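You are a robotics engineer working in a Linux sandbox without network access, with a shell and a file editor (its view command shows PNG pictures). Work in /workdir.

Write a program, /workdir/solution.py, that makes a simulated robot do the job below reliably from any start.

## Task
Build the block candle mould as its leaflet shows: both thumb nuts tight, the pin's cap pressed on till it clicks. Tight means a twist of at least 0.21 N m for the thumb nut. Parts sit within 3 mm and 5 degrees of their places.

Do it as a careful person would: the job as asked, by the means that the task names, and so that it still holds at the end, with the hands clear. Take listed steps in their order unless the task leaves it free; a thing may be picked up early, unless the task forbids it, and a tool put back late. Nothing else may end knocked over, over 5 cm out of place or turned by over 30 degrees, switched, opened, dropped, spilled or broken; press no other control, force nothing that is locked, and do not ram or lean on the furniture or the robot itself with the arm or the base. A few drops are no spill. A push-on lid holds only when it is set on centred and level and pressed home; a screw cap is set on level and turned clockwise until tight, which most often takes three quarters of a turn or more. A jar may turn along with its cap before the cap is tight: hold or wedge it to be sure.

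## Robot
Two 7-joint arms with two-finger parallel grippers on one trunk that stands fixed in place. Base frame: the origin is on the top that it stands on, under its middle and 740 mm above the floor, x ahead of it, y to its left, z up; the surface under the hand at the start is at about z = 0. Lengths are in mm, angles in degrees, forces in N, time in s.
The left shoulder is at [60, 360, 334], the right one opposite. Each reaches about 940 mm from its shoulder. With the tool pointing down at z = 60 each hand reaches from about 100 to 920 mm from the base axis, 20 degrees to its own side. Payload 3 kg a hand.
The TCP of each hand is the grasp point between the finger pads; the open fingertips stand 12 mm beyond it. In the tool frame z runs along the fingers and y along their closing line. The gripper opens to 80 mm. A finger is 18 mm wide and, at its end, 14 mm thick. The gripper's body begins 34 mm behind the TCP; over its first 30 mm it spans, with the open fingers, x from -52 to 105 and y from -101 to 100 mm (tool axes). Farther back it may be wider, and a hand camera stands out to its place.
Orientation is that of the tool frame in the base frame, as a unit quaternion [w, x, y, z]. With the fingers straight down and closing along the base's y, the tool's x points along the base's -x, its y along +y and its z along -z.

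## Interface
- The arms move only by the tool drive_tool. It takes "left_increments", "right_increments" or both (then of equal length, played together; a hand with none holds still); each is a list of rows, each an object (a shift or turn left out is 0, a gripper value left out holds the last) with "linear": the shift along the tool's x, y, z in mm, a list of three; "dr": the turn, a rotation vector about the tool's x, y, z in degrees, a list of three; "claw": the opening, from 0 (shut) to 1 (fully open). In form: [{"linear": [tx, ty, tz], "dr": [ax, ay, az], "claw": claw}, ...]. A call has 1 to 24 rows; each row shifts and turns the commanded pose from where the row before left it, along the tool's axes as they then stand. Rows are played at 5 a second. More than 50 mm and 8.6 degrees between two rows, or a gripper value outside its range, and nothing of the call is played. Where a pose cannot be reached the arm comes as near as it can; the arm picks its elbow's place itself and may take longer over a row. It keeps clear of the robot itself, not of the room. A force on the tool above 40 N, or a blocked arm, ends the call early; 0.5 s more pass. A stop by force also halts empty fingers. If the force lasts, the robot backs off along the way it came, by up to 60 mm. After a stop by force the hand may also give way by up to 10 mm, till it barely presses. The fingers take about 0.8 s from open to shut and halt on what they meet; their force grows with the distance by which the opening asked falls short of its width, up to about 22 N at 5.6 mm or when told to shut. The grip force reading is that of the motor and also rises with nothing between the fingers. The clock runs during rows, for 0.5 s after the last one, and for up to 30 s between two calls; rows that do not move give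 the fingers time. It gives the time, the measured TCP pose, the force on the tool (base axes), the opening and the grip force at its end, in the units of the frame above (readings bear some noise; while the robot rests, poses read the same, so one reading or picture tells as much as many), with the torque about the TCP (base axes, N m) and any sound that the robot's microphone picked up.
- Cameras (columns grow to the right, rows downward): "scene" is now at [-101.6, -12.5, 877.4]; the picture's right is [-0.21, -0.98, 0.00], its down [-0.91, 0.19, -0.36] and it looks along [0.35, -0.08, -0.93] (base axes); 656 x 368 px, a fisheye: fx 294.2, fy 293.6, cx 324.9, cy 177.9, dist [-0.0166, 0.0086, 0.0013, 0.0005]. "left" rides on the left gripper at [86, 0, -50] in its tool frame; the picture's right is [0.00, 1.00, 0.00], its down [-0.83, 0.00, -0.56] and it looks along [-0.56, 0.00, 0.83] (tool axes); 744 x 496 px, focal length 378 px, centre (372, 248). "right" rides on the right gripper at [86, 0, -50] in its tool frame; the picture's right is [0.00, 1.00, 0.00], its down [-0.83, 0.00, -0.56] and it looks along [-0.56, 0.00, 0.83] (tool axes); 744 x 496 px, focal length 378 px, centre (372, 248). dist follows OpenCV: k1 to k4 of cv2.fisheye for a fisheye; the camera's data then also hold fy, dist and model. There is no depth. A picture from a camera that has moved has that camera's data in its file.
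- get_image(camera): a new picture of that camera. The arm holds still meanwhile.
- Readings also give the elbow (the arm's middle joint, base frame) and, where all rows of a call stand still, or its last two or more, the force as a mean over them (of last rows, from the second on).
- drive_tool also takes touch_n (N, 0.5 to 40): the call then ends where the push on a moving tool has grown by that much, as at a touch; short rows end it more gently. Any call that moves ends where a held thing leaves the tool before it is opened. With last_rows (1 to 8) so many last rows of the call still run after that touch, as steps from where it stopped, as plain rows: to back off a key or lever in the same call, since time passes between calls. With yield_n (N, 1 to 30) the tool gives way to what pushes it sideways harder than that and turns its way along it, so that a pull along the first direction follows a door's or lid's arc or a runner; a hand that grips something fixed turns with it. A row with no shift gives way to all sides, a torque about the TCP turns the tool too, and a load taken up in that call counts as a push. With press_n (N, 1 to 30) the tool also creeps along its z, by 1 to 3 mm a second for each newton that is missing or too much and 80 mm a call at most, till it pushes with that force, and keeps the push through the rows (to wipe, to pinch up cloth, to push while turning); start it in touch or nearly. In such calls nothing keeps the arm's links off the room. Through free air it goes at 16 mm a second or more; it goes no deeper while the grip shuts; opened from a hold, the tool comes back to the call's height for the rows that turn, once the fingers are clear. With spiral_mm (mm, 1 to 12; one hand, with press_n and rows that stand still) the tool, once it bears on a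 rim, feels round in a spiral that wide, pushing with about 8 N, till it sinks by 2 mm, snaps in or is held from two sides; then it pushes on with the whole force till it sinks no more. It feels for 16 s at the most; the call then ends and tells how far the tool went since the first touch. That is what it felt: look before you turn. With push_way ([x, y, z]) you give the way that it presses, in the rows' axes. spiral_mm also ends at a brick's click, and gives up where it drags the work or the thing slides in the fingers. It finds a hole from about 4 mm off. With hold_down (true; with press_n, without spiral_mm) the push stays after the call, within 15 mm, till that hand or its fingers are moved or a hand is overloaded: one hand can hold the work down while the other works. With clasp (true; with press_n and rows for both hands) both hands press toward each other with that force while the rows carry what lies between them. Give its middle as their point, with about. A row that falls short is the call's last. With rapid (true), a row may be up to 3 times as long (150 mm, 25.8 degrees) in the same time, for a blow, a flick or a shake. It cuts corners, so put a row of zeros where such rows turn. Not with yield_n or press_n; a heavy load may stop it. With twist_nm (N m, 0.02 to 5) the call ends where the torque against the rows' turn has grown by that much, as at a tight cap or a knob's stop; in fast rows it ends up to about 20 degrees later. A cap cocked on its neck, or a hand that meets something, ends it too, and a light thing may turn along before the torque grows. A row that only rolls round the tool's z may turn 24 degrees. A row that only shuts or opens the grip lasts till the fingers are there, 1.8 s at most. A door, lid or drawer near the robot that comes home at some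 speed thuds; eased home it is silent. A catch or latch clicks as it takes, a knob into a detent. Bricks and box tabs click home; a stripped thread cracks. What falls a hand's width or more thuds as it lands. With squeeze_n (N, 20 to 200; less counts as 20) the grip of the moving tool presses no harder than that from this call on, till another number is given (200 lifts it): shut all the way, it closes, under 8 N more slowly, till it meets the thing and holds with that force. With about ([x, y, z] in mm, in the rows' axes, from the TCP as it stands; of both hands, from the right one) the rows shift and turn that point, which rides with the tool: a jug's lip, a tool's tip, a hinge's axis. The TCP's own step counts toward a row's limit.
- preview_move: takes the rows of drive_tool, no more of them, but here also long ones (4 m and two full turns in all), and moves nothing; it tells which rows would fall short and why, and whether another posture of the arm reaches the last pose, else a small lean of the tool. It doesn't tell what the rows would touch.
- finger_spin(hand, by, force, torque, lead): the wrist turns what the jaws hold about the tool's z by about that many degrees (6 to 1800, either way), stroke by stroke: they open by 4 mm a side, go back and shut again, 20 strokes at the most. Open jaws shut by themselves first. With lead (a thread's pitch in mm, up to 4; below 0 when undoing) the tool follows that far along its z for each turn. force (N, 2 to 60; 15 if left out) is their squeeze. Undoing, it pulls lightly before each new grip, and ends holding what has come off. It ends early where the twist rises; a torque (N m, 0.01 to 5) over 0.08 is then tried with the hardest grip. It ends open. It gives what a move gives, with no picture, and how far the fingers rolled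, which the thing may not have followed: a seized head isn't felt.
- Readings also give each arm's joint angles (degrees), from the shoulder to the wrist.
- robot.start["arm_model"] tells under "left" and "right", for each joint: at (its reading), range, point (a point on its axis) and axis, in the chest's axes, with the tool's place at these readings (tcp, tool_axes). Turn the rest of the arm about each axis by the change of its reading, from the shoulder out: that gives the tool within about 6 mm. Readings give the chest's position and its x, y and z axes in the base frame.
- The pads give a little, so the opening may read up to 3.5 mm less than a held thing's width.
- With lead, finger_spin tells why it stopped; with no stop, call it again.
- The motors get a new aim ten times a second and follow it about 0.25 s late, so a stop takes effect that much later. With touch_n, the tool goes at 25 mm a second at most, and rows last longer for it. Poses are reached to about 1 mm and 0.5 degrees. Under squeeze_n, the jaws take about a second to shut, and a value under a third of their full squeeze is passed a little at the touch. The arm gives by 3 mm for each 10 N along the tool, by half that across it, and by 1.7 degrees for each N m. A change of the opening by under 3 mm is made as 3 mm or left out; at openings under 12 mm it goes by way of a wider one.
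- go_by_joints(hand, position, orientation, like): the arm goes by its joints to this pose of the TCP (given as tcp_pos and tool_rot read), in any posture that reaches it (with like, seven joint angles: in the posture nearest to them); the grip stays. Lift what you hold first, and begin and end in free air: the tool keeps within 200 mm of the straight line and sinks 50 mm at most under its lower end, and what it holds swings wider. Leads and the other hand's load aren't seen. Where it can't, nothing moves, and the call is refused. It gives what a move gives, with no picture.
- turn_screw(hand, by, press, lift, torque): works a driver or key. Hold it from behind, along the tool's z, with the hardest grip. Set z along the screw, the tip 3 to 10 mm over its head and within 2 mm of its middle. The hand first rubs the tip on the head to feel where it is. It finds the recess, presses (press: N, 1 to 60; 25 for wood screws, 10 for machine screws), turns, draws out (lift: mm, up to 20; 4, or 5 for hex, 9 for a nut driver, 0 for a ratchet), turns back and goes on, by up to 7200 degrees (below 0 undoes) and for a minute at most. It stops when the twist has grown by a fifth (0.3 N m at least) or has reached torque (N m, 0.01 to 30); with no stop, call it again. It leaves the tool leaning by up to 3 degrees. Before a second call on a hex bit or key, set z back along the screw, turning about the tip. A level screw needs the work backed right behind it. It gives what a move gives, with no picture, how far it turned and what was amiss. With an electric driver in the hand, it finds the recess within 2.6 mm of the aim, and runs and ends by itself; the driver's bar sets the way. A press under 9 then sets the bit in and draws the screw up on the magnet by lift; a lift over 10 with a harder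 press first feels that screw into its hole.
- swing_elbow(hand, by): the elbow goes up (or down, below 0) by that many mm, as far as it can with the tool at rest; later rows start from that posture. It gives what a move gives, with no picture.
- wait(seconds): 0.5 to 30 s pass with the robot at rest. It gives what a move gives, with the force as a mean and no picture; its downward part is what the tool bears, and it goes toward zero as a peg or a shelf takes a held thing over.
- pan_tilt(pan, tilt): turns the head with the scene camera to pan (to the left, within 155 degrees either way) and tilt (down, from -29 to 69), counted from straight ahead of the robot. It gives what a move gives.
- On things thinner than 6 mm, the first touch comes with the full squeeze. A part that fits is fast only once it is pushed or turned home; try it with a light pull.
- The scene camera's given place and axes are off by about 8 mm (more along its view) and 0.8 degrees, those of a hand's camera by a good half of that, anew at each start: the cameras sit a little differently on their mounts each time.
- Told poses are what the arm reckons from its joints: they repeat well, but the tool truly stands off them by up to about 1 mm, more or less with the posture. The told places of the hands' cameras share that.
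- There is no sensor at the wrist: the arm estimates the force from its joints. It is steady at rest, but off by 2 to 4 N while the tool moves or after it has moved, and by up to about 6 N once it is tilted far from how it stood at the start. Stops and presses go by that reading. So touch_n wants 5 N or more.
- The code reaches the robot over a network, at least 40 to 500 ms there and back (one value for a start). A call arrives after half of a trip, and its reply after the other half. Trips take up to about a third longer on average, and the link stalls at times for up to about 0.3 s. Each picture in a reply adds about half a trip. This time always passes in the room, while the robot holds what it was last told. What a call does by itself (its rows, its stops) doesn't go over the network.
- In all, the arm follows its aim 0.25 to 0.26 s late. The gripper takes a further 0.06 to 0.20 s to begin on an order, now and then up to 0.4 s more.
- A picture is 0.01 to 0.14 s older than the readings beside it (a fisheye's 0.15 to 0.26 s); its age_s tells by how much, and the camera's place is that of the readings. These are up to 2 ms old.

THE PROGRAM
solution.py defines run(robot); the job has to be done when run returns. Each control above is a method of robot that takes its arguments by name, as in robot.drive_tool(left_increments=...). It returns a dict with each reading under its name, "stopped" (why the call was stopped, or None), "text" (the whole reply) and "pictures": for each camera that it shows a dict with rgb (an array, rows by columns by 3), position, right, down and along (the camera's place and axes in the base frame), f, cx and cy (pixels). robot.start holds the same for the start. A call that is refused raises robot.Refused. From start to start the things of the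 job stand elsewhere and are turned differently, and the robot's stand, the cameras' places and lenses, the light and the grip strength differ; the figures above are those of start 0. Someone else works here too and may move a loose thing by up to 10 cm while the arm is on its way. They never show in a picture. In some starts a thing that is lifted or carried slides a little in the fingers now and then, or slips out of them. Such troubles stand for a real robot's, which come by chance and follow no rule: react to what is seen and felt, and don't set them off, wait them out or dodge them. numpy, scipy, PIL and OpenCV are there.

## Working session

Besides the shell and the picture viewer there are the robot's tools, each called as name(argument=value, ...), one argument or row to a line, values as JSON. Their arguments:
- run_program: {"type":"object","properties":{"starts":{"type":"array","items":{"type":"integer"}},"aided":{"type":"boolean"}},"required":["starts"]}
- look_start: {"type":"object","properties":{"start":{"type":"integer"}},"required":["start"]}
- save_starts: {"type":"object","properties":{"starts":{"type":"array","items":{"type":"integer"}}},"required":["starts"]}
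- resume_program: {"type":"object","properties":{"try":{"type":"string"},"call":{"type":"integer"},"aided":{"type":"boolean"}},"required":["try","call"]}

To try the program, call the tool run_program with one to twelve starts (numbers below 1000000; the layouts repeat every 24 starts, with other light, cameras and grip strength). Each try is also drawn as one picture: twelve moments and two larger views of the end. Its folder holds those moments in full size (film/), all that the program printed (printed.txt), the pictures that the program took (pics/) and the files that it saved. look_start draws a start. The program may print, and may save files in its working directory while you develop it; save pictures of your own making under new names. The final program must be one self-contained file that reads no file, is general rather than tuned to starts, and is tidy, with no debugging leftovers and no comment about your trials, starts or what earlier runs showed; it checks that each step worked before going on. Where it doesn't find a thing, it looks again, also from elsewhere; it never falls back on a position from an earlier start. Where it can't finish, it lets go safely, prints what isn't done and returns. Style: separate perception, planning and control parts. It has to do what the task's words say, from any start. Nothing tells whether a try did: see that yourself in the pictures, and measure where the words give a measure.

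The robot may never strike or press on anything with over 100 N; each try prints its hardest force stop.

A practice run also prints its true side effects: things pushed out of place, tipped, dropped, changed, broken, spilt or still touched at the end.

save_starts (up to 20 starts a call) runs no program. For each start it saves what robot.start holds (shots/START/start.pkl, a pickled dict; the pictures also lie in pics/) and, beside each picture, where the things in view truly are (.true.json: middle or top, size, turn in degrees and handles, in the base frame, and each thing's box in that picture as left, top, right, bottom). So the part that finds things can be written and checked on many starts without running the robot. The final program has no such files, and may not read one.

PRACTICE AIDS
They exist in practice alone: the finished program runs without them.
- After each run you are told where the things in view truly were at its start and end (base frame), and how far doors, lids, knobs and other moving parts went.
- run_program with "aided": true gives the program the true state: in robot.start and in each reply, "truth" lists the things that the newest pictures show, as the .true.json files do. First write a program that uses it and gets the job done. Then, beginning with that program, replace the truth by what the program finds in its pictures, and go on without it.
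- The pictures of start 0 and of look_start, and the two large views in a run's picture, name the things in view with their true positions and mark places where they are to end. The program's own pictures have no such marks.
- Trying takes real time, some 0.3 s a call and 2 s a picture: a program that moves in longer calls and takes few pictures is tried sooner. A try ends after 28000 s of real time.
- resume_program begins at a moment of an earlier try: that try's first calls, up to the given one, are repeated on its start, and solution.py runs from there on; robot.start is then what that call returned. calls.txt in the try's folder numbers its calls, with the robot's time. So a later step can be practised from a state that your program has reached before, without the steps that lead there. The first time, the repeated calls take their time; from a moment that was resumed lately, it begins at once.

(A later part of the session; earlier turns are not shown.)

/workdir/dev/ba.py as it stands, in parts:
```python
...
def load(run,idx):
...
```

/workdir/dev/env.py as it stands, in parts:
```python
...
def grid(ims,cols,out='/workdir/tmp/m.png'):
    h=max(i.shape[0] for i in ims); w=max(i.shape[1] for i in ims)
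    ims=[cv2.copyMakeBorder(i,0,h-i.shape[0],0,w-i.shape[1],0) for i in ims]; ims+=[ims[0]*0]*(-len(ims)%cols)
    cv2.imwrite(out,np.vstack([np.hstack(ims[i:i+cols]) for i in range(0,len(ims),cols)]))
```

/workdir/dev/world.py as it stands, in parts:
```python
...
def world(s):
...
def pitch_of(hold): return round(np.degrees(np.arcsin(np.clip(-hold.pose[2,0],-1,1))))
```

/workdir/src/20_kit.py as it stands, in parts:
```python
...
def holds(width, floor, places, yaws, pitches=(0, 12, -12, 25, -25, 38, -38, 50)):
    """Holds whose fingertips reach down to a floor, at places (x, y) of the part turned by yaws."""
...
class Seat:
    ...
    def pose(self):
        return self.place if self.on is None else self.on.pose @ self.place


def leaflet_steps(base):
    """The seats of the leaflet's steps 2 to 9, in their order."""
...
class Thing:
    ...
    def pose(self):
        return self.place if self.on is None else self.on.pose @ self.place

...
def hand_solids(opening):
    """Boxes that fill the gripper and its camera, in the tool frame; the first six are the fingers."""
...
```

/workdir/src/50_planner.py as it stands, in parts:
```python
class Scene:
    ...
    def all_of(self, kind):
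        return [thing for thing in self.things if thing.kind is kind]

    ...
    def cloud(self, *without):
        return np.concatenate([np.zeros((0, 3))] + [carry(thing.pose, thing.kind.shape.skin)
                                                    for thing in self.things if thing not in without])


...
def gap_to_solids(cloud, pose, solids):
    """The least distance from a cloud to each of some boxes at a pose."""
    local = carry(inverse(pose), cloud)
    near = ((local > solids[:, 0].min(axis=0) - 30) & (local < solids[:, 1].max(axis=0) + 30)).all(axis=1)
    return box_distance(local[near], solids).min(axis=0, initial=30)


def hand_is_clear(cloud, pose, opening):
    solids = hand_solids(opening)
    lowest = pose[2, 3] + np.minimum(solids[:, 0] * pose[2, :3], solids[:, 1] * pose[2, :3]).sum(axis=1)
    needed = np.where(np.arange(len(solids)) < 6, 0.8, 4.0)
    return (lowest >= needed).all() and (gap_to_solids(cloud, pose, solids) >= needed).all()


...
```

```bash
cd /workdir; cat src/40_arm_model.py src/50_planner.py; cat dev/env.py dev/world.py dev/t_plan.py dev/base0.py
```

```text
# ================================================================================================
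# Planning
# ================================================================================================

class ArmModel:
    """Kinematics and rough bulk of one arm. A posture is a row of seven joint readings."""

    # Per joint: the twist and the side step from the joint before, then the step along the axis.
    LINKS = ((0, 0, 0), (-90, 0, 0), (90, 0, 316), (90, 82.5, 0), (-90, -82.5, 384), (90, 0, 0),
             (90, 88, 207))
    ZERO = np.array([0, 0, 0, 0, 0, 180, 180.0])
    # Balls (x, y, z, radius) that fill the pedestal and each link; the last link is the tool.
    BALLS = (
        ((0, 0, -295, 76), (-75, 0, -295, 72), (0, 0, -225, 68)),
        ((0, 0, -160, 58), (0, -20, -100, 58), (0, -45, -50, 58), (0, -68, 0, 60)),
        ((0, 0, 68, 60), (0, -50, 45, 58), (0, -100, 20, 58), (0, -160, 0, 58)),
        ((0, 0, -90, 56), (40, 30, -35, 56), (82.5, 55, 0, 56)),
        ((0, 0, 55, 56), (-40, 35, 30, 56), (-82.5, 95, 0, 56)),
        ((0, 0, -230, 56), (0, 45, -180, 44), (0, 75, -125, 34), (0, 85, -65, 34), (0, 75, 0, 52)),
        ((0, 0, 0, 50), (45, 0, 0, 48), (88, 35, 0, 46), (88, -15, 0, 46)),
        ((0, 0, -130, 46), (0, 60, -125, 28), (97, 0, -60, 20), (55, 0, -80, 12), (-38, 0, -57, 22),
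         *((0, y, z, 24) for y in (-82, -41, 0, 41, 82) for z in (-54, -88)),
         (0, -48, -5, 18), (0, 48, -5, 18)),
    )
    LINK_OF = np.concatenate([[k] * len(balls) for k, balls in enumerate(BALLS)])
    RADII = np.array([ball[3] for balls in BALLS for ball in balls], float)
    MAST = np.array([(-30, 0, 30, 58), (15, 0, 95, 34), (-30, 0, 95, 34),
                     *((-45 - 0.09 * z, 0, 110 + z, 26) for z in range(0, 700, 35)),
                     (-130, 0, 880, 90)], float)

    def __init__(self, told, chest):
        self.shoulder = np.array(told['point'][0]) + chest
        self.limits = np.array(told['range'], float)
        side = np.sign(told['axis'][0][2])
        self.sense = np.array([side, 1, side, -1, side, -1, side])

    @classmethod
    def _link(cls, k, angles):
        twist, aside, along = cls.LINKS[k]
        spin = np.tile(shift(z=along), np.shape(angles) + (1, 1))
        spin[..., 0, 0] = spin[..., 1, 1] = np.cos(angles)
        spin[..., 1, 0] = np.sin(angles)
        spin[..., 0, 1] = -spin[..., 1, 0]
        return turn(x=twist) @ shift(x=aside) @ spin

    def frames(self, postures):
        """The frames of the pedestal and the seven links, for rows of postures."""
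        angles = np.radians(np.atleast_2d(postures) * self.sense + self.ZERO)
        frames = [np.tile(shift(*self.shoulder), (len(angles), 1, 1))]
        for k in range(7):
            frames.append(frames[-1] @ self._link(k, angles[:, k]))
        return frames

    def balls(self, postures):
        return np.concatenate([(frame @ np.c_[np.array(balls)[:, :3], np.ones(len(balls))].T)[:, :3]
                               for frame, balls in zip(self.frames(postures), self.BALLS)],
                              axis=2).transpose(0, 2, 1)

    def postures(self, pose, spacing=2.5):
        """The postures within the joint limits that reach a pose, for a sweep of the last joint."""
        last = np.radians(np.arange(*self.limits[6], spacing) * self.sense[6] + self.ZERO[6])
        wrist = pose @ inverse(self._link(6, last))
        seen = (inverse(wrist) @ np.r_[self.shoulder, 1])[:, :3]
        upper, lower = np.hypot(316, 82.5), np.hypot(384, 82.5)
        with np.errstate(invalid='ignore', divide='ignore'):
            bend = np.arccos(((seen ** 2).sum(1) - upper ** 2 - lower ** 2) / (2 * upper * lower))
            elbow = -bend - np.arctan2(82.5, 316) - np.arctan2(82.5, 384)
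            along = inverse(self._link(3, np.nan_to_num(elbow)) @ self._link(4, 0.0)) @ [0, 0, -316, 1]
            roll = np.arcsin(seen[:, 2] / along[:, 0])
        found = []
        for fifth in (roll, np.pi - roll):
            sixth = (np.arctan2(along[:, 2], along[:, 0] * np.cos(fifth))
                     - np.arctan2(seen[:, 1], seen[:, 0]))
            forearm = self._link(3, elbow) @ self._link(4, fifth) @ self._link(5, sixth)
            ball = wrist[:, :3, :3] @ forearm[:, :3, :3].transpose(0, 2, 1)
            for sign in (1, -1):
                found.append(np.c_[np.arctan2(sign * ball[:, 1, 2], sign * ball[:, 0, 2]),
                                   sign * np.arccos(np.clip(ball[:, 2, 2], -1, 1)),
                                   np.arctan2(sign * ball[:, 2, 1], -sign * ball[:, 2, 0]),
                                   elbow, fifth, sixth, last])
        middle = self.limits.mean(axis=1)
        found = (np.degrees(np.concatenate(found)) - self.ZERO) * self.sense
        found = (found - middle + 180) % 360 - 180 + middle
        return found[self.slack(found).min(axis=1) >= 0]

    def jacobians(self, postures):
        """The tool's poses, and how they move with each joint: mm per radian, and radians times 200."""
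        frames = np.stack(self.frames(postures)[1:], axis=1)
        axes = frames[..., :3, 2] * self.sense[:, None]
        moves = np.cross(axes, frames[:, -1:, :3, 3] - frames[..., :3, 3])
        return frames[:, -1], np.concatenate([moves, 200 * axes], axis=2).transpose(0, 2, 1)

    def follow(self, postures, pose):
        """The postures that reach a close pose with the least motion; not a number where none does."""
        for _ in range(3):
            now, jacobians = self.jacobians(np.nan_to_num(postures))
            twist = np.cross(now[:, :3, :3], pose[:3, :3], axis=1).sum(axis=2) / 2
            error = np.c_[pose[:3, 3] - now[:, :3, 3], 200 * twist]
            across = jacobians.transpose(0, 2, 1)
            change = across @ np.linalg.solve(jacobians @ across + np.eye(6), error[..., None])
            postures = postures + np.degrees(change[..., 0])
        return np.where(np.abs(error).max(axis=1, keepdims=True) < 1, postures, np.nan)

    def slack(self, postures):
        """How far each joint is from its nearer limit."""
        return np.minimum(postures - self.limits[:, 0], self.limits[:, 1] - postures)

    @staticmethod
    def _gap(centres, radii, others, other_radii):
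        spans = np.linalg.norm(centres[:, :, None] - others[:, None], axis=-1)
        return (spans - radii[:, None] - other_radii).min(axis=(1, 2))

    def own_gap(self, balls):
        """The least gap between the far links and the arm's own near links or the mast."""
        hand, near, moving = self.LINK_OF >= 6, self.LINK_OF <= 2, self.LINK_OF >= 3
        forearm, foot = self.LINK_OF == 5, self.LINK_OF <= 1
        return np.min([
            self._gap(balls[:, hand], self.RADII[hand], balls[:, near], self.RADII[near]),
            self._gap(balls[:, forearm], self.RADII[forearm], balls[:, foot], self.RADII[foot]),
            self._gap(balls[:, moving], self.RADII[moving], self.MAST[None, :, :3], self.MAST[:, 3])],
            axis=0)

    def gap_to_arm(self, balls, other):
        return self._gap(balls, self.RADII, other, self.RADII)


class Scene:
    """What the program knows of the things on the table."""

    def __init__(self):
        self.things, self.table = [], None

    def all_of(self, kind):
        return [thing for thing in self.things if thing.kind is kind]

    def blockers(self, *without):
        return [(thing.pose, thing.kind.shape.solids) for thing in self.things if thing not in without]

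    def cloud(self, *without):
        return np.concatenate([np.zeros((0, 3))] + [carry(thing.pose, thing.kind.shape.skin)
                                                    for thing in self.things if thing not in without])


@dataclass(eq=False)
class Route:
    """A way between a gate high over the table and a pose for work, listed from the top down."""
    poses: list
    posture: np.ndarray  # at the gate
    cost: float


@dataclass(eq=False)
class Move:
    """How one arm takes a part to a seat."""
    side: str
    thing: Thing
    hold: Hold
    fetch: Route
    seat: Seat
    twin: np.ndarray
    drop: float
    bring: Route
    cost: float


GATE_HEIGHT = 330.0
ROOM = box((-400, 720), (-1000, 560), (12, 1400))  # the arms stay within this
PARKED = {'left': upright(300, 370, 540) @ FINGERS_DOWN, 'right': upright(250, -590, 540, -45) @ FINGERS_DOWN}


def gap_to_solids(cloud, pose, solids):
    """The least distance from a cloud to each of some boxes at a pose."""
    local = carry(inverse(pose), cloud)
    near = ((local > solids[:, 0].min(axis=0) - 30) & (local < solids[:, 1].max(axis=0) + 30)).all(axis=1)
    return box_distance(local[near], solids).min(axis=0, initial=30)


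def hand_is_clear(cloud, pose, opening):
    solids = hand_solids(opening)
    lowest = pose[2, 3] + np.minimum(solids[:, 0] * pose[2, :3], solids[:, 1] * pose[2, :3]).sum(axis=1)
    needed = np.where(np.arange(len(solids)) < 6, 0.8, 4.0)
    return (lowest >= needed).all() and (gap_to_solids(cloud, pose, solids) >= needed).all()


def opening_for(hold, taking):
    return min(80.0, max(hold.width + (16 if taking else 8), 13))


class Planner:
    """Chooses the arm, the hold and the arm's postures for each move of a part."""

    def __init__(self, scene, models):
        self.scene, self.models = scene, models
        self.refused = set()
        self.parked = {}
        for side, model in models.items():
            postures = model.postures(PARKED[side])
            self.parked[side] = postures[np.abs(postures[:, [0, 2, 4]] - [yaw_of(PARKED[side] @ FINGERS_DOWN), 0, 0]).sum(axis=1).argmin()]

    @staticmethod
    def key(side, pose):
        return side, tuple(np.round(pose[:3, 3] / 2)), tuple(np.round(pose[:3, :3].ravel() * 20))

    def strain(self, side, postures, cloud):
        """How awkward each posture is; infinite where the arm is at a limit or too near anything."""
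        model, other = self.models[side], next(name for name in self.models if name != side)
        strain = np.full(len(postures), np.inf)
        with np.errstate(invalid='ignore'):
            usable = model.slack(postures).min(axis=1) >= 1.5
        if not usable.any():
            return strain
        postures = postures[usable]
        balls = model.balls(postures)
        links = (model.LINK_OF >= 3) & (model.LINK_OF <= 6)
        centres, radii = balls[:, links], model.RADII[links]
        things = (-box_distance(centres, [ROOM])[..., 0] - radii).min(axis=1)
        if len(cloud):
            things = np.minimum(things, (cKDTree(cloud).query(centres, distance_upper_bound=120)[0] - radii).min(axis=1))
        margins = np.c_[model.slack(postures) / 15, (model.own_gap(balls) - 26) / 40,
                        (model.gap_to_arm(balls, self.models[other].balls(self.parked[other])) - 26) / 40,
                        things / 25, (np.linalg.svd(model.jacobians(postures)[1], compute_uv=False)[:, -1] - 15) / 50]
        swing = np.abs(postures[:, [2, 4]]).sum(axis=1) / 300
        strain[usable] = np.where(margins.min(axis=1) > 0, 4 * (np.clip(1 - margins, 0, 1) ** 2).sum(axis=1) + swing, np.inf)
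        return strain

    def stance(self, side, pose, cloud):
        """The easiest posture for a pose and its strain, or None."""
        postures = self.models[side].postures(pose)
        strain = self.strain(side, postures, cloud[::4])
        return (postures[strain.argmin()], strain.min()) if np.isfinite(strain).any() else None

    def route(self, side, work, rise, opening, cloud, load=None):
        """The easiest route to a pose whose last stretch runs straight down, or None.

        The load is the pose of a held part in the tool's frame and its boxes.
        """
        model = self.models[side]
        if self.key(side, work) in self.refused or not hand_is_clear(cloud, work, opening):
            return None
        starts = model.postures(work)
        strain = self.strain(side, starts, cloud[::4])
        starts, strain = starts[np.isfinite(strain)], strain[np.isfinite(strain)]
        if not len(starts):
            return None
        some = np.argsort(strain)[np.unique((np.linspace(0, 1, 20) ** 2 * (len(starts) - 1)).astype(int))]
        outward, best = unit(np.r_[work[:2, 3] - model.shoulder[:2], 0]), None
        for bow in (0, 45, 90, -45, -90):
            if best is not None and best.cost < strain.min() + 1:
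                break
            above = shift(*bow * outward) @ shift(z=rise + 40) @ work
            corners = [work, shift(z=rise) @ work, above, shift(z=max(GATE_HEIGHT - above[2, 3], 1)) @ above]
            way = [pose for start, end in zip(corners, corners[1:]) for pose in between(start, end, 22)]
            chain = [starts[some]]
            for pose in way:
                chain.append(model.follow(chain[-1], pose))
            checked = np.array(chain[:0:-2])
            worst = self.strain(side, checked.reshape(-1, 7), cloud[::4]).reshape(len(checked), -1).max(axis=0)
            costs = strain[some] + 0.3 * worst + abs(bow) / 150
            if costs.min() < (np.inf if best is None else best.cost) and all(
                    hand_is_clear(cloud, pose, opening) and (
                        load is None or pose[2, 3] < work[2, 3] + rise + 1
                        or gap_to_solids(cloud, pose @ load[0], load[1]).min() > 3) for pose in way):
                best = Route(corners[::-1], chain[-1][costs.argmin()], costs.min())
        return best

    def direct(self, thing, seats, sides, holds=None, held=False):
        """The easiest move of a part to one of the seats in one hold, or None.

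        Sides gives the cost of using each arm. Where the part is held already, it isn't fetched.
        """
        cloud, routes, best = self.scene.cloud(thing), {}, None

        def route(side, work, rise, opening, load):
            key = self.key(side, work), opening
            if key not in routes:
                routes[key] = self.route(side, work, rise, opening, cloud, load)
            return routes[key]

        options = itertools.product(sides, holds or thing.kind.holds)
        for side, hold in sorted(options, key=lambda option: sides[option[0]] + option[1].cost):
            if best is not None and best.cost < sides[side] + hold.cost + 0.8:
                break
            load = inverse(hold.pose), thing.kind.shape.solids
            fetch = Route([], None, 0.0) if held else route(side, thing.pose @ hold.pose, 20, opening_for(hold, True), load)
            for seat, twin in itertools.product(seats if fetch else (), thing.kind.twins):
                for drop in seat.drops:
                    work = shift(z=drop) @ seat.pose @ twin @ hold.pose
                    bring = route(side, work, seat.depth - drop + 22, opening_for(hold, False), load)
                    if bring:
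                        cost = sides[side] + hold.cost + 0.5 * fetch.cost + bring.cost + drop / 25
                        if best is None or cost < best.cost:
                            best = Move(side, thing, hold, fetch, seat, twin, drop, bring, cost)
                        break
        return best
import glob,pickle,time,json,sys
for f in sorted(glob.glob('/workdir/src/*.py')): exec(compile(open(f).read(),f,'exec'))
exec(open('/workdir/dev/lay.py').read())
np.set_printoptions(linewidth=200,suppress=True,precision=2)
def cam_of(p):
    T=np.eye(4); T[:3,:3]=Rotation.from_matrix(np.c_[p['right'],p['down'],p['along']]).as_matrix(); T[:3,3]=p['position']; return T
NOM=shift(86,0,-50); NOM[:3,:3]=np.array([[0,1,0],[-.829,0,-.559],[-.559,0,.829]]).T
def mkview(r,corr=np.zeros(6),opening=80):
    p=list(r['pictures'].values())[0]; return View(p,cam_of(p)@inverse(NOM),NOM@nudge(corr),opening)
def draw(view,items,scale=1,crop=None,blockers=(),gain=1.2):
    """items: (shape,pose); crop=(world point, half size px)"""
    if crop is None: M=np.array([[scale,0,(scale-1)/2],[0,scale,(scale-1)/2]],float); size=(int(744*scale),int(496*scale))
    else:
        c=view.pixels(np.array(crop[0],float)); h=crop[1]; M=np.array([[scale,0,-(c[0]-h)*scale],[0,scale,-(c[1]-h)*scale]]); size=(int(2*h*scale),)*2
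    im=cv2.warpAffine(np.clip(view.rgb[:,:,::-1]*gain,0,255).astype(np.uint8),M,size,flags=cv2.INTER_CUBIC)
    for (sh,pose),col in zip(items,itertools.cycle([(0,0,255),(0,255,0),(255,0,0),(0,255,255),(255,0,255)])):
        P,_=view.outline(sh,pose,blockers)
        for p in view.pixels(carry(pose,P))@M[:,:2].T+M[:,2]: cv2.circle(im,(int(p[0]*16),int(p[1]*16)),12,col,-1,cv2.LINE_AA,4)
    return np.ascontiguousarray(im[::-1,::-1])
def grid(ims,cols,out='/workdir/tmp/m.png'):
    h=max(i.shape[0] for i in ims); w=max(i.shape[1] for i in ims)
    ims=[cv2.copyMakeBorder(i,0,h-i.shape[0],0,w-i.shape[1],0) for i in ims]; ims+=[ims[0]*0]*(-len(ims)%cols)
    cv2.imwrite(out,np.vstack([np.hstack(ims[i:i+cols]) for i in range(0,len(ims),cols)]))
exec(open('/workdir/dev/env.py').read())
LL=pickle.load(open('/workdir/dev/layouts.pkl','rb'))
def world(s):
    L=LL[s]; S=Scene(); st=pickle.load(open(f'/workdir/shots/{s}/start.pkl','rb'))
    M={h:ArmModel(st['arm_model'][h],np.array(st['chest position'])) for h in('left','right')}
    for n,k in {'mould base':BASE,'top frame':FRAME,'centring bar':BAR,'mould pad':PAD,'thumb nut':NUT,'pin cap':CAP}.items():
        for e in L[n]: S.things.append(Thing(k,upright(*e[:2],0,e[3])@k.rests[0]))
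    for e in L['mould leaflet']+L.get('puzzle leaflet',[(L['mould leaflet'][0][0],L['mould leaflet'][0][1]+560,0,-90)]): S.things.append(Thing(LEAFLET,upright(*e[:2],0,e[3])@shift(y=-96)@LEAFLET.rests[0]))
    P=np.array(L['corner post']); rack=Thing(RACK,upright(*P[:,:2].mean(0),0,P[0,3])@shift(26.5,-78.5)); S.things.append(rack)
    for i,sl in enumerate(rack_slots(rack)):
        if i<5 or i in(5,7,10,12): S.things.append(Thing(sl.kind,sl.place,rack))
    return S,Planner(S,M)
def pitch_of(hold): return round(np.degrees(np.arcsin(np.clip(-hold.pose[2,0],-1,1))))
exec(open('/workdir/dev/world.py').read())
for s in map(int,sys.argv[1:]):
    S,P=world(s); base=S.all_of(BASE)[0]; row=f'{s:2d}'; t=time.time(); built=[]
    for seat in leaflet_steps(base):
        th=[x for x in S.all_of(seat.kind) if x not in built][0]
        m=P.direct(th,[seat],{'right':0,'left':0.5},[h for h in seat.kind.holds if h.cost==0] if seat.kind is NUT else None)
        row+=f' {seat.kind.name[:2]}:'+(f'{m.side[0]}{pitch_of(m.hold) or ""}'+(f'd{m.drop}' if m.drop else '')+f'({m.cost:.0f})' if m else 'NONE')
        th.place,th.on=seat.place,base; built.append(th)
    print(row,round(time.time()-t),flush=True)
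import numpy as np, cv2, pickle, json
from scipy.spatial.transform import Rotation as Rot

def quat_R(q): return Rot.from_quat([q[1],q[2],q[3],q[0]]).as_matrix()
def R_quat(R):
    x,y,z,w=Rot.from_matrix(R).as_quat(); return [float(w),float(x),float(y),float(z)]
def Rz(a): return Rot.from_euler('z',a,degrees=True).as_matrix()
def Ry(a): return Rot.from_euler('y',a,degrees=True).as_matrix()
def Rx(a): return Rot.from_euler('x',a,degrees=True).as_matrix()
DOWN=np.diag([-1.,1.,-1.])
def down(yaw=0,pitch=0): return Rz(yaw)@DOWN@Ry(pitch)
CAM_P=np.array([86.,0,-50]); CAM_A=np.array([-0.562,0,0.827])

class Bot:
    def __init__(s,robot):
        s.r=robot; s.last=robot.start; s.n=0
    def pose(s,h): return np.array(s.last[h+'_tcp_pos'],float), quat_R(s.last[h+'_tool_rot'])
    def call(s,name,**kw):
        r=getattr(s.r,name)(**kw)
        if 'clock' in r: s.last=r
        return r
    def rows(s,p0,R0,p1,R1,step=45,ang=8):
        rv=Rot.from_matrix(R0.T@R1).as_rotvec(degrees=True)
        n=max(1,int(np.ceil(max(np.linalg.norm(p1-p0)/step,np.linalg.norm(rv)/ang))))
        out=[];R=R0
        for i in range(n):
            out.append({'linear':[float(v) for v in R.T@((p1-p0)/n)],'dr':[float(v) for v in rv/n]})
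            R=R@Rot.from_rotvec(rv/n,degrees=True).as_matrix()
        return out
    def move(s,h,p,R=None,claw=None,step=45,**kw):
        p0,R0=s.pose(h)
        if R is None: R=R0
        rows=s.rows(p0,R0,np.array(p,float),R,step)
        if claw is not None:
            for r in rows: r['claw']=claw
        for i in range(0,len(rows),24):
            r=s.call('drive_tool',**{h+'_increments':rows[i:i+24]},**kw)
            if r['stopped']: print('STOP',r['stopped']); break
        p1,R1=s.pose(h)

        return r
    def look(s,h,target,dist,yaw=0,pitch=0,name=None):
        R=down(yaw,pitch)
        cam=np.array(target,float)-dist*(R@CAM_A)
        s.move(h,cam-R@CAM_P,R)
        return s.snap(h,name)
    def snap(s,h,name=None):
        r=s.call('get_image',camera=h)
        s.n+=1
        pickle.dump(r,open(f'snap_{s.n:02d}_{name or h}.pkl','wb'))
        return r
```

```bash
cd /workdir; ls runs | tr '\n' ' '; ls runs/004_start0 runs/004_start0/pics | head -60; ls tmp; cat shots/0/pics/000_scene.true.json | head -c 3500
```

```text
002_start1 004_start0 005_start0 006_start8 007_start2 008_start0 009_start0 009_start1 009_start2 009_start3 010_start10 010_start11 010_start12 010_start13 010_start4 010_start5 010_start6 010_start7 010_start8 010_start9 011_start14 011_start15 011_start16 011_start17 011_start18 011_start19 011_start20 011_start21 011_start22 011_start23 runs/004_start0:
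calls.txt
film
film.png
last.pkl
pics
printed.txt
snap_01_leaf.pkl
snap_02_leaf.pkl
snap_03_leaf.pkl
snap_04_leaf.pkl
snap_05_leaf.pkl
snap_06_leaf.pkl
snap_07_leaf.pkl
snap_08_base.pkl
snap_09_base.pkl
snap_10_pad.pkl
snap_11_nut.pkl
snap_12_frame.pkl
snap_13_frame.pkl
snap_14_posts.pkl
snap_15_posts.pkl
snap_16_walls.pkl
snap_17_walls.pkl
snap_18_scene.pkl
solution.py

runs/004_start0/pics:
000_left.json
000_left.png
000_right.json
000_right.png
000_scene.json
000_scene.png
005_right.json
005_right.png
007_right.json
007_right.png
009_right.json
009_right.png
012_right.json
012_right.png
014_right.json
014_right.png
016_right.json
016_right.png
019_right.json
019_right.png
023_right.json
023_right.png
025_right.json
025_right.png
028_right.json
028_right.png
030_right.json
030_right.png
032_right.json
032_right.png
035_right.json
035_right.png
a.png
a.txt
b.png
c.png
fit.png
m.png
m0.png
m1.png
m2.png
o1_0.png
o1_1.png
o1_3.png
o2_0.png
o2_1.png
o2_3.png
o3_0.png
o3_1.png
o3_3.png
{"time_s": 0.0, "things": [{"name": "mould base", "centre": [145.0, -137.0, 69.0], "size": [190.0, 112.0, 138.0], "yaw": -6.0, "tilt": 0, "foot_top_z": [0.0, 138.0], "box": [325, 163, 369, 237]}, {"name": "mould pad", "centre": [361.0, -83.0, 7.0], "size": [46.0, 46.0, 14.0], "yaw": 97.0, "tilt": 0, "foot_top_z": [0.0, 14.0], "box": [307, 139, 325, 156]}, {"name": "corner post", "centre": [461.0, 119.0, 55.0], "size": [18.0, 18.0, 100.0], "yaw": -88.0, "tilt": 0, "foot_top_z": [5.0, 105.0], "box": [245, 116, 256, 135]}, {"name": "corner post", "centre": [462.0, 69.0, 55.0], "size": [18.0, 18.0, 100.0], "yaw": -88.0, "tilt": 0, "foot_top_z": [5.0, 105.0], "box": [260, 113, 271, 132]}, {"name": "corner post", "centre": [411.0, 117.0, 55.0], "size": [18.0, 18.0, 100.0], "yaw": -88.0, "tilt": 0,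 "foot_top_z": [5.0, 105.0], "box": [246, 128, 258, 147]}, {"name": "corner post", "centre": [412.0, 67.0, 55.0], "size": [18.0, 18.0, 100.0], "yaw": -88.0, "tilt": 0, "foot_top_z": [5.0, 105.0], "box": [262, 125, 272, 143]}, {"name": "fluted mould wall", "centre": [362.0, 90.0, 48.0], "size": [61.0, 4.0, 86.0], "yaw": -88.0, "tilt": 0, "foot_top_z": [5.0, 91.0], "box": [250, 143, 273, 157]}, {"name": "fluted mould wall", "centre": [324.0, 89.0, 48.0], "size": [61.0, 4.0, 86.0], "yaw": -88.0, "tilt": 0, "foot_top_z": [5.0, 91.0], "box": [253, 153, 276, 168]}, {"name": "smooth mould wall", "centre": [286.0, 87.0, 48.0], "size": [61.0, 4.0, 86.0], "yaw": -88.0, "tilt": 0, "foot_top_z": [5.0, 91.0], "box": [254, 164, 278, 179]}, {"name": "smooth mould wall", "centre": [248.0, 86.0, 48.0], "size": [61.0, 4.0, 86.0], "yaw": -88.0, "tilt": 0, "foot_top_z": [5.0, 91.0], "box": [257, 175, 279, 190]}, {"name": "top frame", "centre": [395.0, -331.0, 17.0], "size": [180.0, 94.0, 10.0], "yaw": -77.0, "tilt": 0, "foot_top_z": [12.0, 22.0], "box": [358, 110, 406, 142]}, {"name": "centring bar", "centre": [310.0, -351.0, 16.0], "size": [180.0, 18.0, 8.0], "yaw": -77.0, "tilt": 0, "foot_top_z": [12.0, 20.0], "box": [371, 133, 419, 158]}, {"name": "thumb nut", "centre": [325.0, -185.0, 7.0], "size": [28.0, 28.0, 14.0], "yaw": 170.0, "tilt": 0, "foot_top_z": [0.0, 14.0], "box": [343, 147, 352, 156]}, {"name": "light switch rocker", "centre": [785.0, -300.0, 453.0], "handles": [[785.0, -300.0, 433.0]], "moves": "turns", "axis": [0.0, -1.0, 0.0], "pivot": [786.0, -300.0, 453.0], "now": 7.0, "shut_open": [-7.0, 7.0], "box": [347, -49, 364, -33]}, {"name": "white interlocking candle", "centre": [405.0, 198.0, 17.0], "size": [46.0, 35.0, 34.0], "yaw": -85.0, "tilt": 0, "foot_top_z": [0.0, 34.0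], "box": [224, 144, 241, 159]}, {"name": "brown interlocking candle", "centre": [405.0, 290.0, 17.0], "size": [35.0, 35.0, 34.0], "yaw": -96.0, "tilt": 0, "foot_top_z": [0.0, 34.0], "box": [202, 149, 214, 163]}]}
```

View /workdir/start0/pics/000_scene.png

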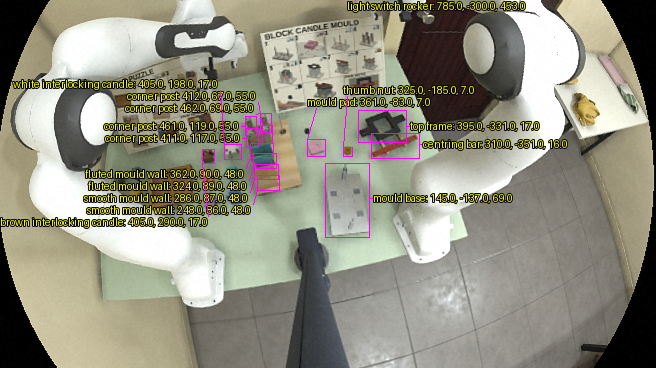

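```bash
cd /workdir; cat > tmp/v.py <<'E'
exec(open('/workdir/dev/env.py').read())
ims=[]
for n in ['03_leaf','06_leaf','09_base','10_pad','11_nut','15_posts']:
    r=pickle.load(open(f'runs/004_start0/snap_{n}.pkl','rb')); p=list(r['pictures'].values())[0]
    ims.append(np.ascontiguousarray(p['rgb'][::-1,::-1,::-1]))
grid(ims,2)
E
python3 tmp/v.py; cat dev/lay.py; python3 - <<'E'
import pickle
L=pickle.load(open('/workdir/dev/layouts.pkl','rb'))
for s in range(24):
    l=L[s]; print(s,'base',l['mould base'],'pad',l['mould pad'],'nuts',[n[:2] for n in l['thumb nut']],'cap',l['pin cap'][0][:2],'frame',l['top frame'][0],'post',l['corner post'][0])
E
```

```text
import pickle,json,glob,numpy as np
def rundir(s): return [d for d in glob.glob(f'/workdir/runs/0*_start{s}') if d.split('/')[-1][:3] in('009','010','011')][0]
def layout(s):
    out={}; T=[]
    for f in glob.glob(f'/workdir/shots/{s}/pics/*.true.json'): T+=json.load(open(f))['things']
    for f in glob.glob(rundir(s)+'/*.pkl'): T+=pickle.load(open(f,'rb'))[0]['truth']
    for t in T:
        if 'yaw' in t:
            L=out.setdefault(t['name'],[]); e=(*t['centre'],t['yaw'])
            if all(np.hypot(e[0]-o[0],e[1]-o[1])>3 for o in L): L.append(e)
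    return out
0 base [(145.0, -137.0, 69.0, -6.0)] pad [(361.0, -83.0, 7.0, 97.0)] nuts [(325.0, -185.0), (226.0, -461.0)] cap (430.0, -67.0) frame (395.0, -331.0, 17.0, -77.0) post (461.0, 119.0, 55.0, -88.0)
1 base [(382.0, -413.0, 69.0, -43.0)] pad [(57.0, -568.0, 7.0, -150.0)] nuts [(273.0, -584.0), (206.0, -608.0)] cap (226.0, -550.0) frame (410.0, -628.0, 17.0, -88.0) post (407.0, -165.0, 55.0, -92.0)
2 base [(385.0, -112.0, 69.0, 91.0)] pad [(167.0, -217.0, 7.0, -82.0)] nuts [(156.0, -146.0), (284.0, -118.0)] cap (231.0, -212.0) frame (393.0, -332.0, 17.0, -80.0) post (456.0, 151.0, 55.0, -86.0)
3 base [(359.0, -105.0, 69.0, 82.0)] pad [(137.0, -207.0, 7.0, 54.0)] nuts [(263.0, -265.0), (221.0, -59.0)] cap (467.0, -96.0) frame (415.0, -348.0, 17.0, -95.0) post (346.0, 166.0, 55.0, -96.0)
4 base [(322.0, -411.0, 69.0, -100.0)] pad [(451.0, -461.0, 7.0, 171.0)] nuts [(128.0, -591.0), (185.0, -351.0)] cap (123.0, -667.0) frame (402.0, -636.0, 17.0, -84.0) post (381.0, -146.0, 55.0, -85.0)
5 base [(320.0, -207.0, 69.0, -90.0)] pad [(131.0, -193.0, 7.0, -129.0)] nuts [(466.0, -193.0), (112.0, -491.0)] cap (198.0, -206.0) frame (396.0, -432.0, 17.0, -100.0) post (372.0, 62.0, 55.0, -93.0)
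6 base [(367.0, -115.0, 69.0, -3.0)] pad [(178.0, -76.0, 7.0, -122.0)] nuts [(239.0, -241.0), (248.0, -346.0)] cap (305.0, -204.0) frame (425.0, -327.0, 17.0, -86.0) post (334.0, 170.0, 55.0, -72.0)
7 base [(260.0, -130.0, 69.0, 27.0)] pad [(181.0, -280.0, 7.0, -99.0)] nuts [(236.0, -363.0), (215.0, -415.0)] cap (410.0, -28.0) frame (372.0, -338.0, 17.0, -91.0) post (319.0, 122.0, 55.0, -99.0)
8 base [(279.0, -117.0, 69.0, -89.0)] pad [(111.0, -125.0, 7.0, 29.0)] nuts [(397.0, -75.0), (158.0, -198.0)] cap (415.0, -166.0) frame (369.0, -346.0, 17.0, -97.0) post (331.0, 136.0, 55.0, -101.0)
9 base [(401.0, -111.0, 69.0, -107.0)] pad [(226.0, -301.0, 7.0, -64.0)] nuts [(203.0, -106.0), (116.0, -229.0)] cap (252.0, -426.0) frame (459.0, -346.0, 17.0, -94.0) post (413.0, 160.0, 55.0, -94.0)
10 base [(364.0, -397.0, 69.0, -143.0)] pad [(178.0, -341.0, 7.0, -86.0)] nuts [(450.0, -581.0), (73.0, -658.0)] cap (133.0, -564.0) frame (301.0, -641.0, 17.0, -90.0) post (453.0, -144.0, 55.0, -89.0)
11 base [(319.0, -158.0, 69.0, -88.0)] pad [(144.0, -197.0, 7.0, -25.0)] nuts [(207.0, -295.0), (242.0, -384.0)] cap (446.0, -118.0) frame (427.0, -366.0, 17.0, -92.0) post (351.0, 102.0, 55.0, -97.0)
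12 base [(387.0, -308.0, 69.0, 99.0)] pad [(181.0, -353.0, 7.0, 30.0)] nuts [(207.0, -232.0), (143.0, -565.0)] cap (241.0, -553.0) frame (408.0, -535.0, 17.0, -102.0) post (364.0, -33.0, 55.0, -91.0)
13 base [(191.0, -74.0, 69.0, 15.0)] pad [(352.0, -73.0, 7.0, 59.0)] nuts [(355.0, -150.0), (202.0, -245.0)] cap (91.0, -209.0) frame (357.0, -283.0, 17.0, -96.0) post (316.0, 225.0, 55.0, -74.0)
14 base [(304.0, -81.0, 69.0, -91.0)] pad [(447.0, -27.0, 7.0, 42.0)] nuts [(47.0, -212.0), (266.0, -307.0)] cap (271.0, -249.0) frame (454.0, -288.0, 17.0, -82.0) post (461.0, 165.0, 55.0, -93.0)
15 base [(326.0, -393.0, 69.0, -131.0)] pad [(166.0, -415.0, 7.0, 0.0)] nuts [(201.0, -658.0), (129.0, -709.0)] cap (136.0, -631.0) frame (434.0, -653.0, 17.0, -92.0) post (440.0, -122.0, 55.0, -90.0)
16 base [(309.0, -168.0, 69.0, -83.0)] pad [(227.0, -415.0, 7.0, 166.0)] nuts [(444.0, -137.0), (137.0, -204.0)] cap (422.0, -219.0) frame (424.0, -393.0, 17.0, -95.0) post (368.0, 99.0, 55.0, -99.0)
17 base [(295.0, -106.0, 69.0, -95.0)] pad [(419.0, -54.0, 7.0, -73.0)] nuts [(51.0, -125.0), (273.0, -413.0)] cap (192.0, -209.0) frame (411.0, -316.0, 17.0, -90.0) post (419.0, 160.0, 55.0, -93.0)
18 base [(255.0, -106.0, 69.0, 61.0)] pad [(417.0, -164.0, 7.0, 3.0)] nuts [(169.0, -251.0), (209.0, -375.0)] cap (440.0, -68.0) frame (405.0, -340.0, 17.0, -99.0) post (348.0, 162.0, 55.0, -96.0)
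19 base [(349.0, -123.0, 69.0, -29.0)] pad [(164.0, -139.0, 7.0, -25.0)] nuts [(260.0, -415.0), (185.0, -240.0)] cap (261.0, -289.0) frame (402.0, -344.0, 17.0, -86.0) post (330.0, 150.0, 55.0, -91.0)
20 base [(308.0, -413.0, 69.0, -169.0)] pad [(134.0, -567.0, 7.0, -28.0)] nuts [(472.0, -444.0), (74.0, -685.0)] cap (253.0, -536.0) frame (440.0, -628.0, 17.0, -88.0) post (358.0, -123.0, 55.0, -86.0)
21 base [(349.0, -392.0, 69.0, -180.0)] pad [(140.0, -452.0, 7.0, 75.0)] nuts [(39.0, -569.0), (278.0, -554.0)] cap (313.0, -483.0) frame (430.0, -621.0, 17.0, -86.0) post (450.0, -162.0, 55.0, -85.0)
22 base [(178.0, -53.0, 69.0, 126.0)] pad [(369.0, 9.0, 7.0, 93.0)] nuts [(217.0, -362.0), (235.0, -201.0)] cap (367.0, -141.0) frame (421.0, -280.0, 17.0, -90.0) post (448.0, 230.0, 55.0, -91.0)
23 base [(329.0, -36.0, 69.0, -90.0)] pad [(160.0, 36.0, 7.0, 160.0)] nuts [(456.0, -176.0), (163.0, -105.0)] cap (230.0, -50.0) frame (358.0, -277.0, 17.0, -99.0) post (423.0, 232.0, 55.0, -90.0)
```

View /workdir/tmp/m.png

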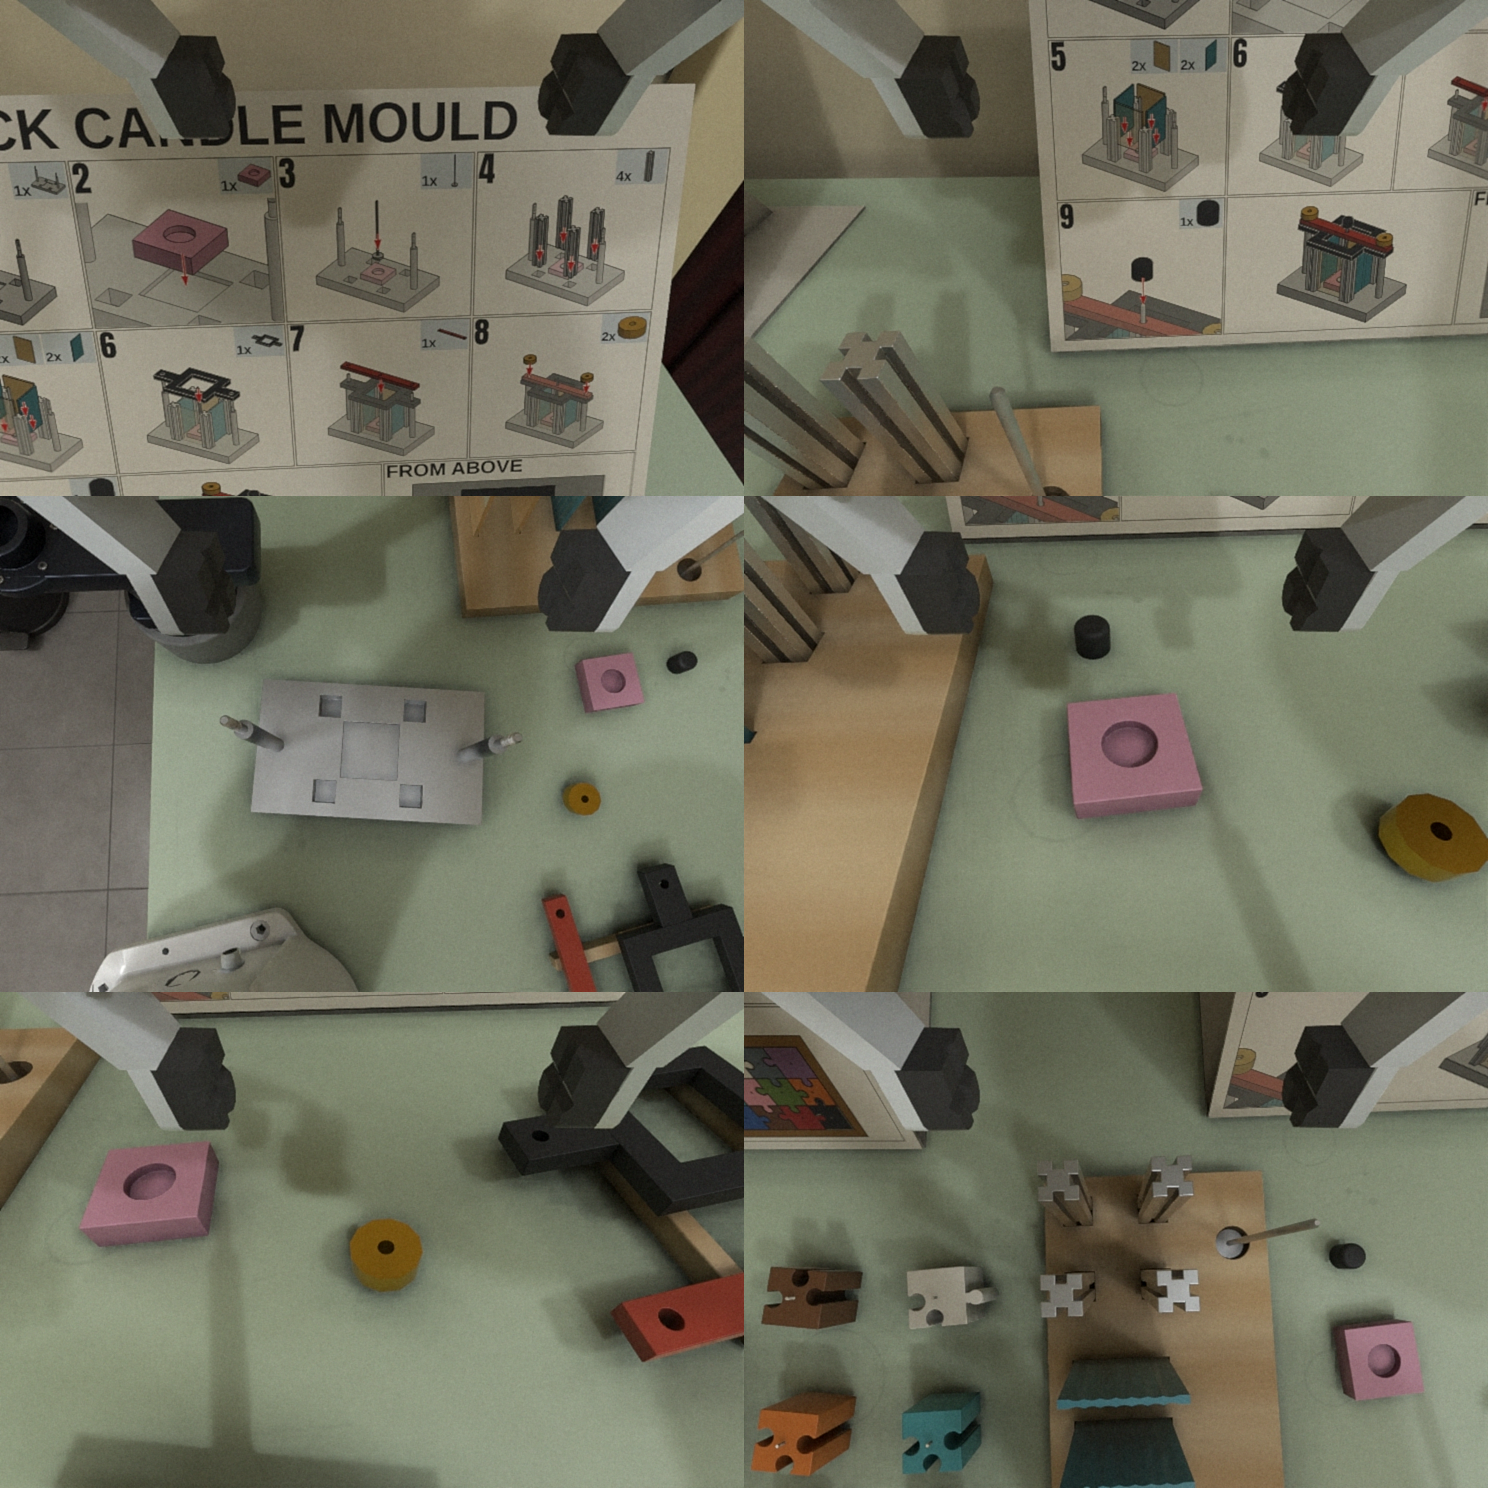

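```bash
cd /workdir; export OMP_NUM_THREADS=1; cat > tmp/d.py <<'E'
exec(open('/workdir/dev/world.py').read())
S,P=world(8); base=S.all_of(BASE)[0]; pad=S.all_of(PAD)[0]; cloud=S.cloud(pad)
seat=leaflet_steps(base)[0]
for h in holds(46,4.5,[(0,0),(-15,0),(15,0),(18,0),(-18,0)],(90,),(20,25,30,38,-20,-25,-30,-38)):
    w=seat.pose@h.pose; so=hand_solids(54)
    g=gap_to_solids(cloud,w,so)
    print(pitch_of(h),h.pose[:3,3],g.round(1),hand_is_clear(cloud,w,54))
E
python3 tmp/d.py
```

```text
-20 [ 0.    0.   18.85] [  2.1  21.7  18.    2.1  21.7  18.  -11.5  30.   30.   30.   30. ] False
-25 [ 0.    0.   19.18] [ 1.6 20.9 18.   1.6 20.9 18.  -8.  29.5 30.  30.  30. ] False
-30 [ 0.    0.   19.39] [ 1.6 19.9 18.   1.6 19.9 18.  -4.5 24.6 30.  30.  30. ] False
-38 [ 0.   0.  19.5] [ 2.5 18.1 18.   2.5 18.1 18.  -1.6 16.7 30.  30.  30. ] False
20 [ 0.    0.   18.85] [  2.1  21.7  18.    2.1  21.7  18.  -11.5  30.   30.   30.   30. ] False
25 [ 0.    0.   19.18] [ 1.6 20.9 18.   1.6 20.9 18.  -8.  30.  30.  30.  30. ] False
30 [ 0.    0.   19.39] [ 1.6 19.9 18.   1.6 19.9 18.  -4.5 30.  30.  30.  30. ] False
38 [ 0.   0.  19.5] [ 2.5 18.1 18.   2.5 18.1 18.  -1.6 30.  29.2 30.  30. ] False
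-20 [ -0.   -15.    18.85] [  1.9  21.7  18.    1.9  21.7  18.  -21.4  30.   30.   30.   30. ] False
-25 [ -0.   -15.    19.18] [  1.5  20.8  18.    1.5  20.8  18.  -19.6  28.7  30.   30.   30. ] False
-30 [ -0.   -15.    19.39] [  1.8  19.9  18.    1.8  19.9  18.  -16.1  23.4  30.   30.   30. ] False
-38 [ -0.  -15.   19.5] [  2.3  18.   18.    2.3  18.   18.  -11.1  14.5  30.   30.   30. ] False
20 [ -0.   -15.    18.85] [ 2.2 21.7 19.3  2.2 21.7 19.3  0.6 30.  30.  30.  30. ] False
25 [ -0.   -15.    19.18] [ 1.8 20.9 20.2  1.8 20.9 20.2  3.6 30.  30.  30.  30. ] False
30 [ -0.   -15.    19.39] [ 1.5 19.9 21.2  1.5 19.9 21.2  7.  30.  30.  30.  30. ] True
38 [ -0.  -15.   19.5] [ 2.7 18.  23.1  2.7 18.  23.1 12.6 30.  30.  30.  30. ] False
-20 [ 0.   15.   18.85] [ 2.2 21.7 19.3  2.2 21.7 19.3  0.6 30.  30.  30.  30. ] False
-25 [ 0.   15.   19.18] [ 1.8 20.9 20.2  1.8 20.9 20.2  3.6 30.  30.  30.  30. ] False
-30 [ 0.   15.   19.39] [ 1.5 19.9 21.2  1.5 19.9 21.2  7.  30.  30.  30.  30. ] True
-38 [ 0.  15.  19.5] [ 2.7 18.  23.1  2.7 18.  23.1 12.6 25.8 30.  30.  30. ] True
20 [ 0.   15.   18.85] [  1.9  21.7  18.    1.9  21.7  18.  -21.4  30.   30.   30.   30. ] False
25 [ 0.   15.   19.18] [  1.5  20.8  18.    1.5  20.8  18.  -19.6  30.   26.1  30.   30. ] False
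30 [ 0.   15.   19.39] [  1.8  19.9  18.    1.8  19.9  18.  -16.1  30.   20.7  30.   30. ] False
38 [ 0.  15.  19.5] [  2.3  18.   18.    2.3  18.   18.  -11.1  30.   14.3  30.   30. ] False
-20 [ 0.   18.   18.85] [ 1.6 21.7 20.5  1.6 21.7 20.5  3.5 30.  30.  30.  30. ] False
-25 [ 0.   18.   19.18] [ 1.7 20.8 21.6  1.7 20.8 21.6  6.5 30.  30.  30.  30. ] True
-30 [ 0.   18.   19.39] [ 2.6 19.8 22.9  2.6 19.8 22.9 10.  30.  30.  30.  30. ] True
-38 [ 0.  18.  19.5] [ 1.6 17.9 25.   1.6 17.9 25.  15.6 27.6 30.  30.  30. ] True
20 [ 0.   18.   18.85] [  2.1  21.8  18.    2.1  21.8  18.  -21.8  30.   30.   30.   30. ] False
25 [ 0.   18.   19.18] [  2.3  20.9  18.    2.3  20.9  18.  -21.7  30.   24.5  30.   30. ] False
30 [ 0.   18.   19.39] [  1.7  19.9  18.    1.7  19.9  18.  -17.6  30.   18.6  30.   30. ] False
38 [ 0.  18.  19.5] [  2.   17.9  18.    2.   17.9  18.  -13.   30.   11.3  30.   30. ] False
-20 [ -0.   -18.    18.85] [  2.1  21.8  18.    2.1  21.8  18.  -21.8  30.   30.   30.   30. ] False
-25 [ -0.   -18.    19.18] [  2.3  20.9  18.    2.3  20.9  18.  -21.7  28.7  30.   30.   30. ] False
-30 [ -0.   -18.    19.39] [  1.7  19.9  18.    1.7  19.9  18.  -17.6  23.3  30.   30.   30. ] False
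-38 [ -0.  -18.   19.5] [  2.   17.9  18.    2.   17.9  18.  -13.   14.4  30.   30.   30. ] False
20 [ -0.   -18.    18.85] [ 1.6 21.7 20.5  1.6 21.7 20.5  3.5 30.  30.  30.  30. ] False
25 [ -0.   -18.    19.18] [ 1.7 20.8 21.6  1.7 20.8 21.6  6.5 30.  30.  30.  30. ] True
30 [ -0.   -18.    19.39] [ 2.6 19.8 22.9  2.6 19.8 22.9 10.  30.  30.  30.  30. ] True
38 [ -0.  -18.   19.5] [ 1.6 17.9 25.   1.6 17.9 25.  15.6 30.  30.  30.  30. ] False
```

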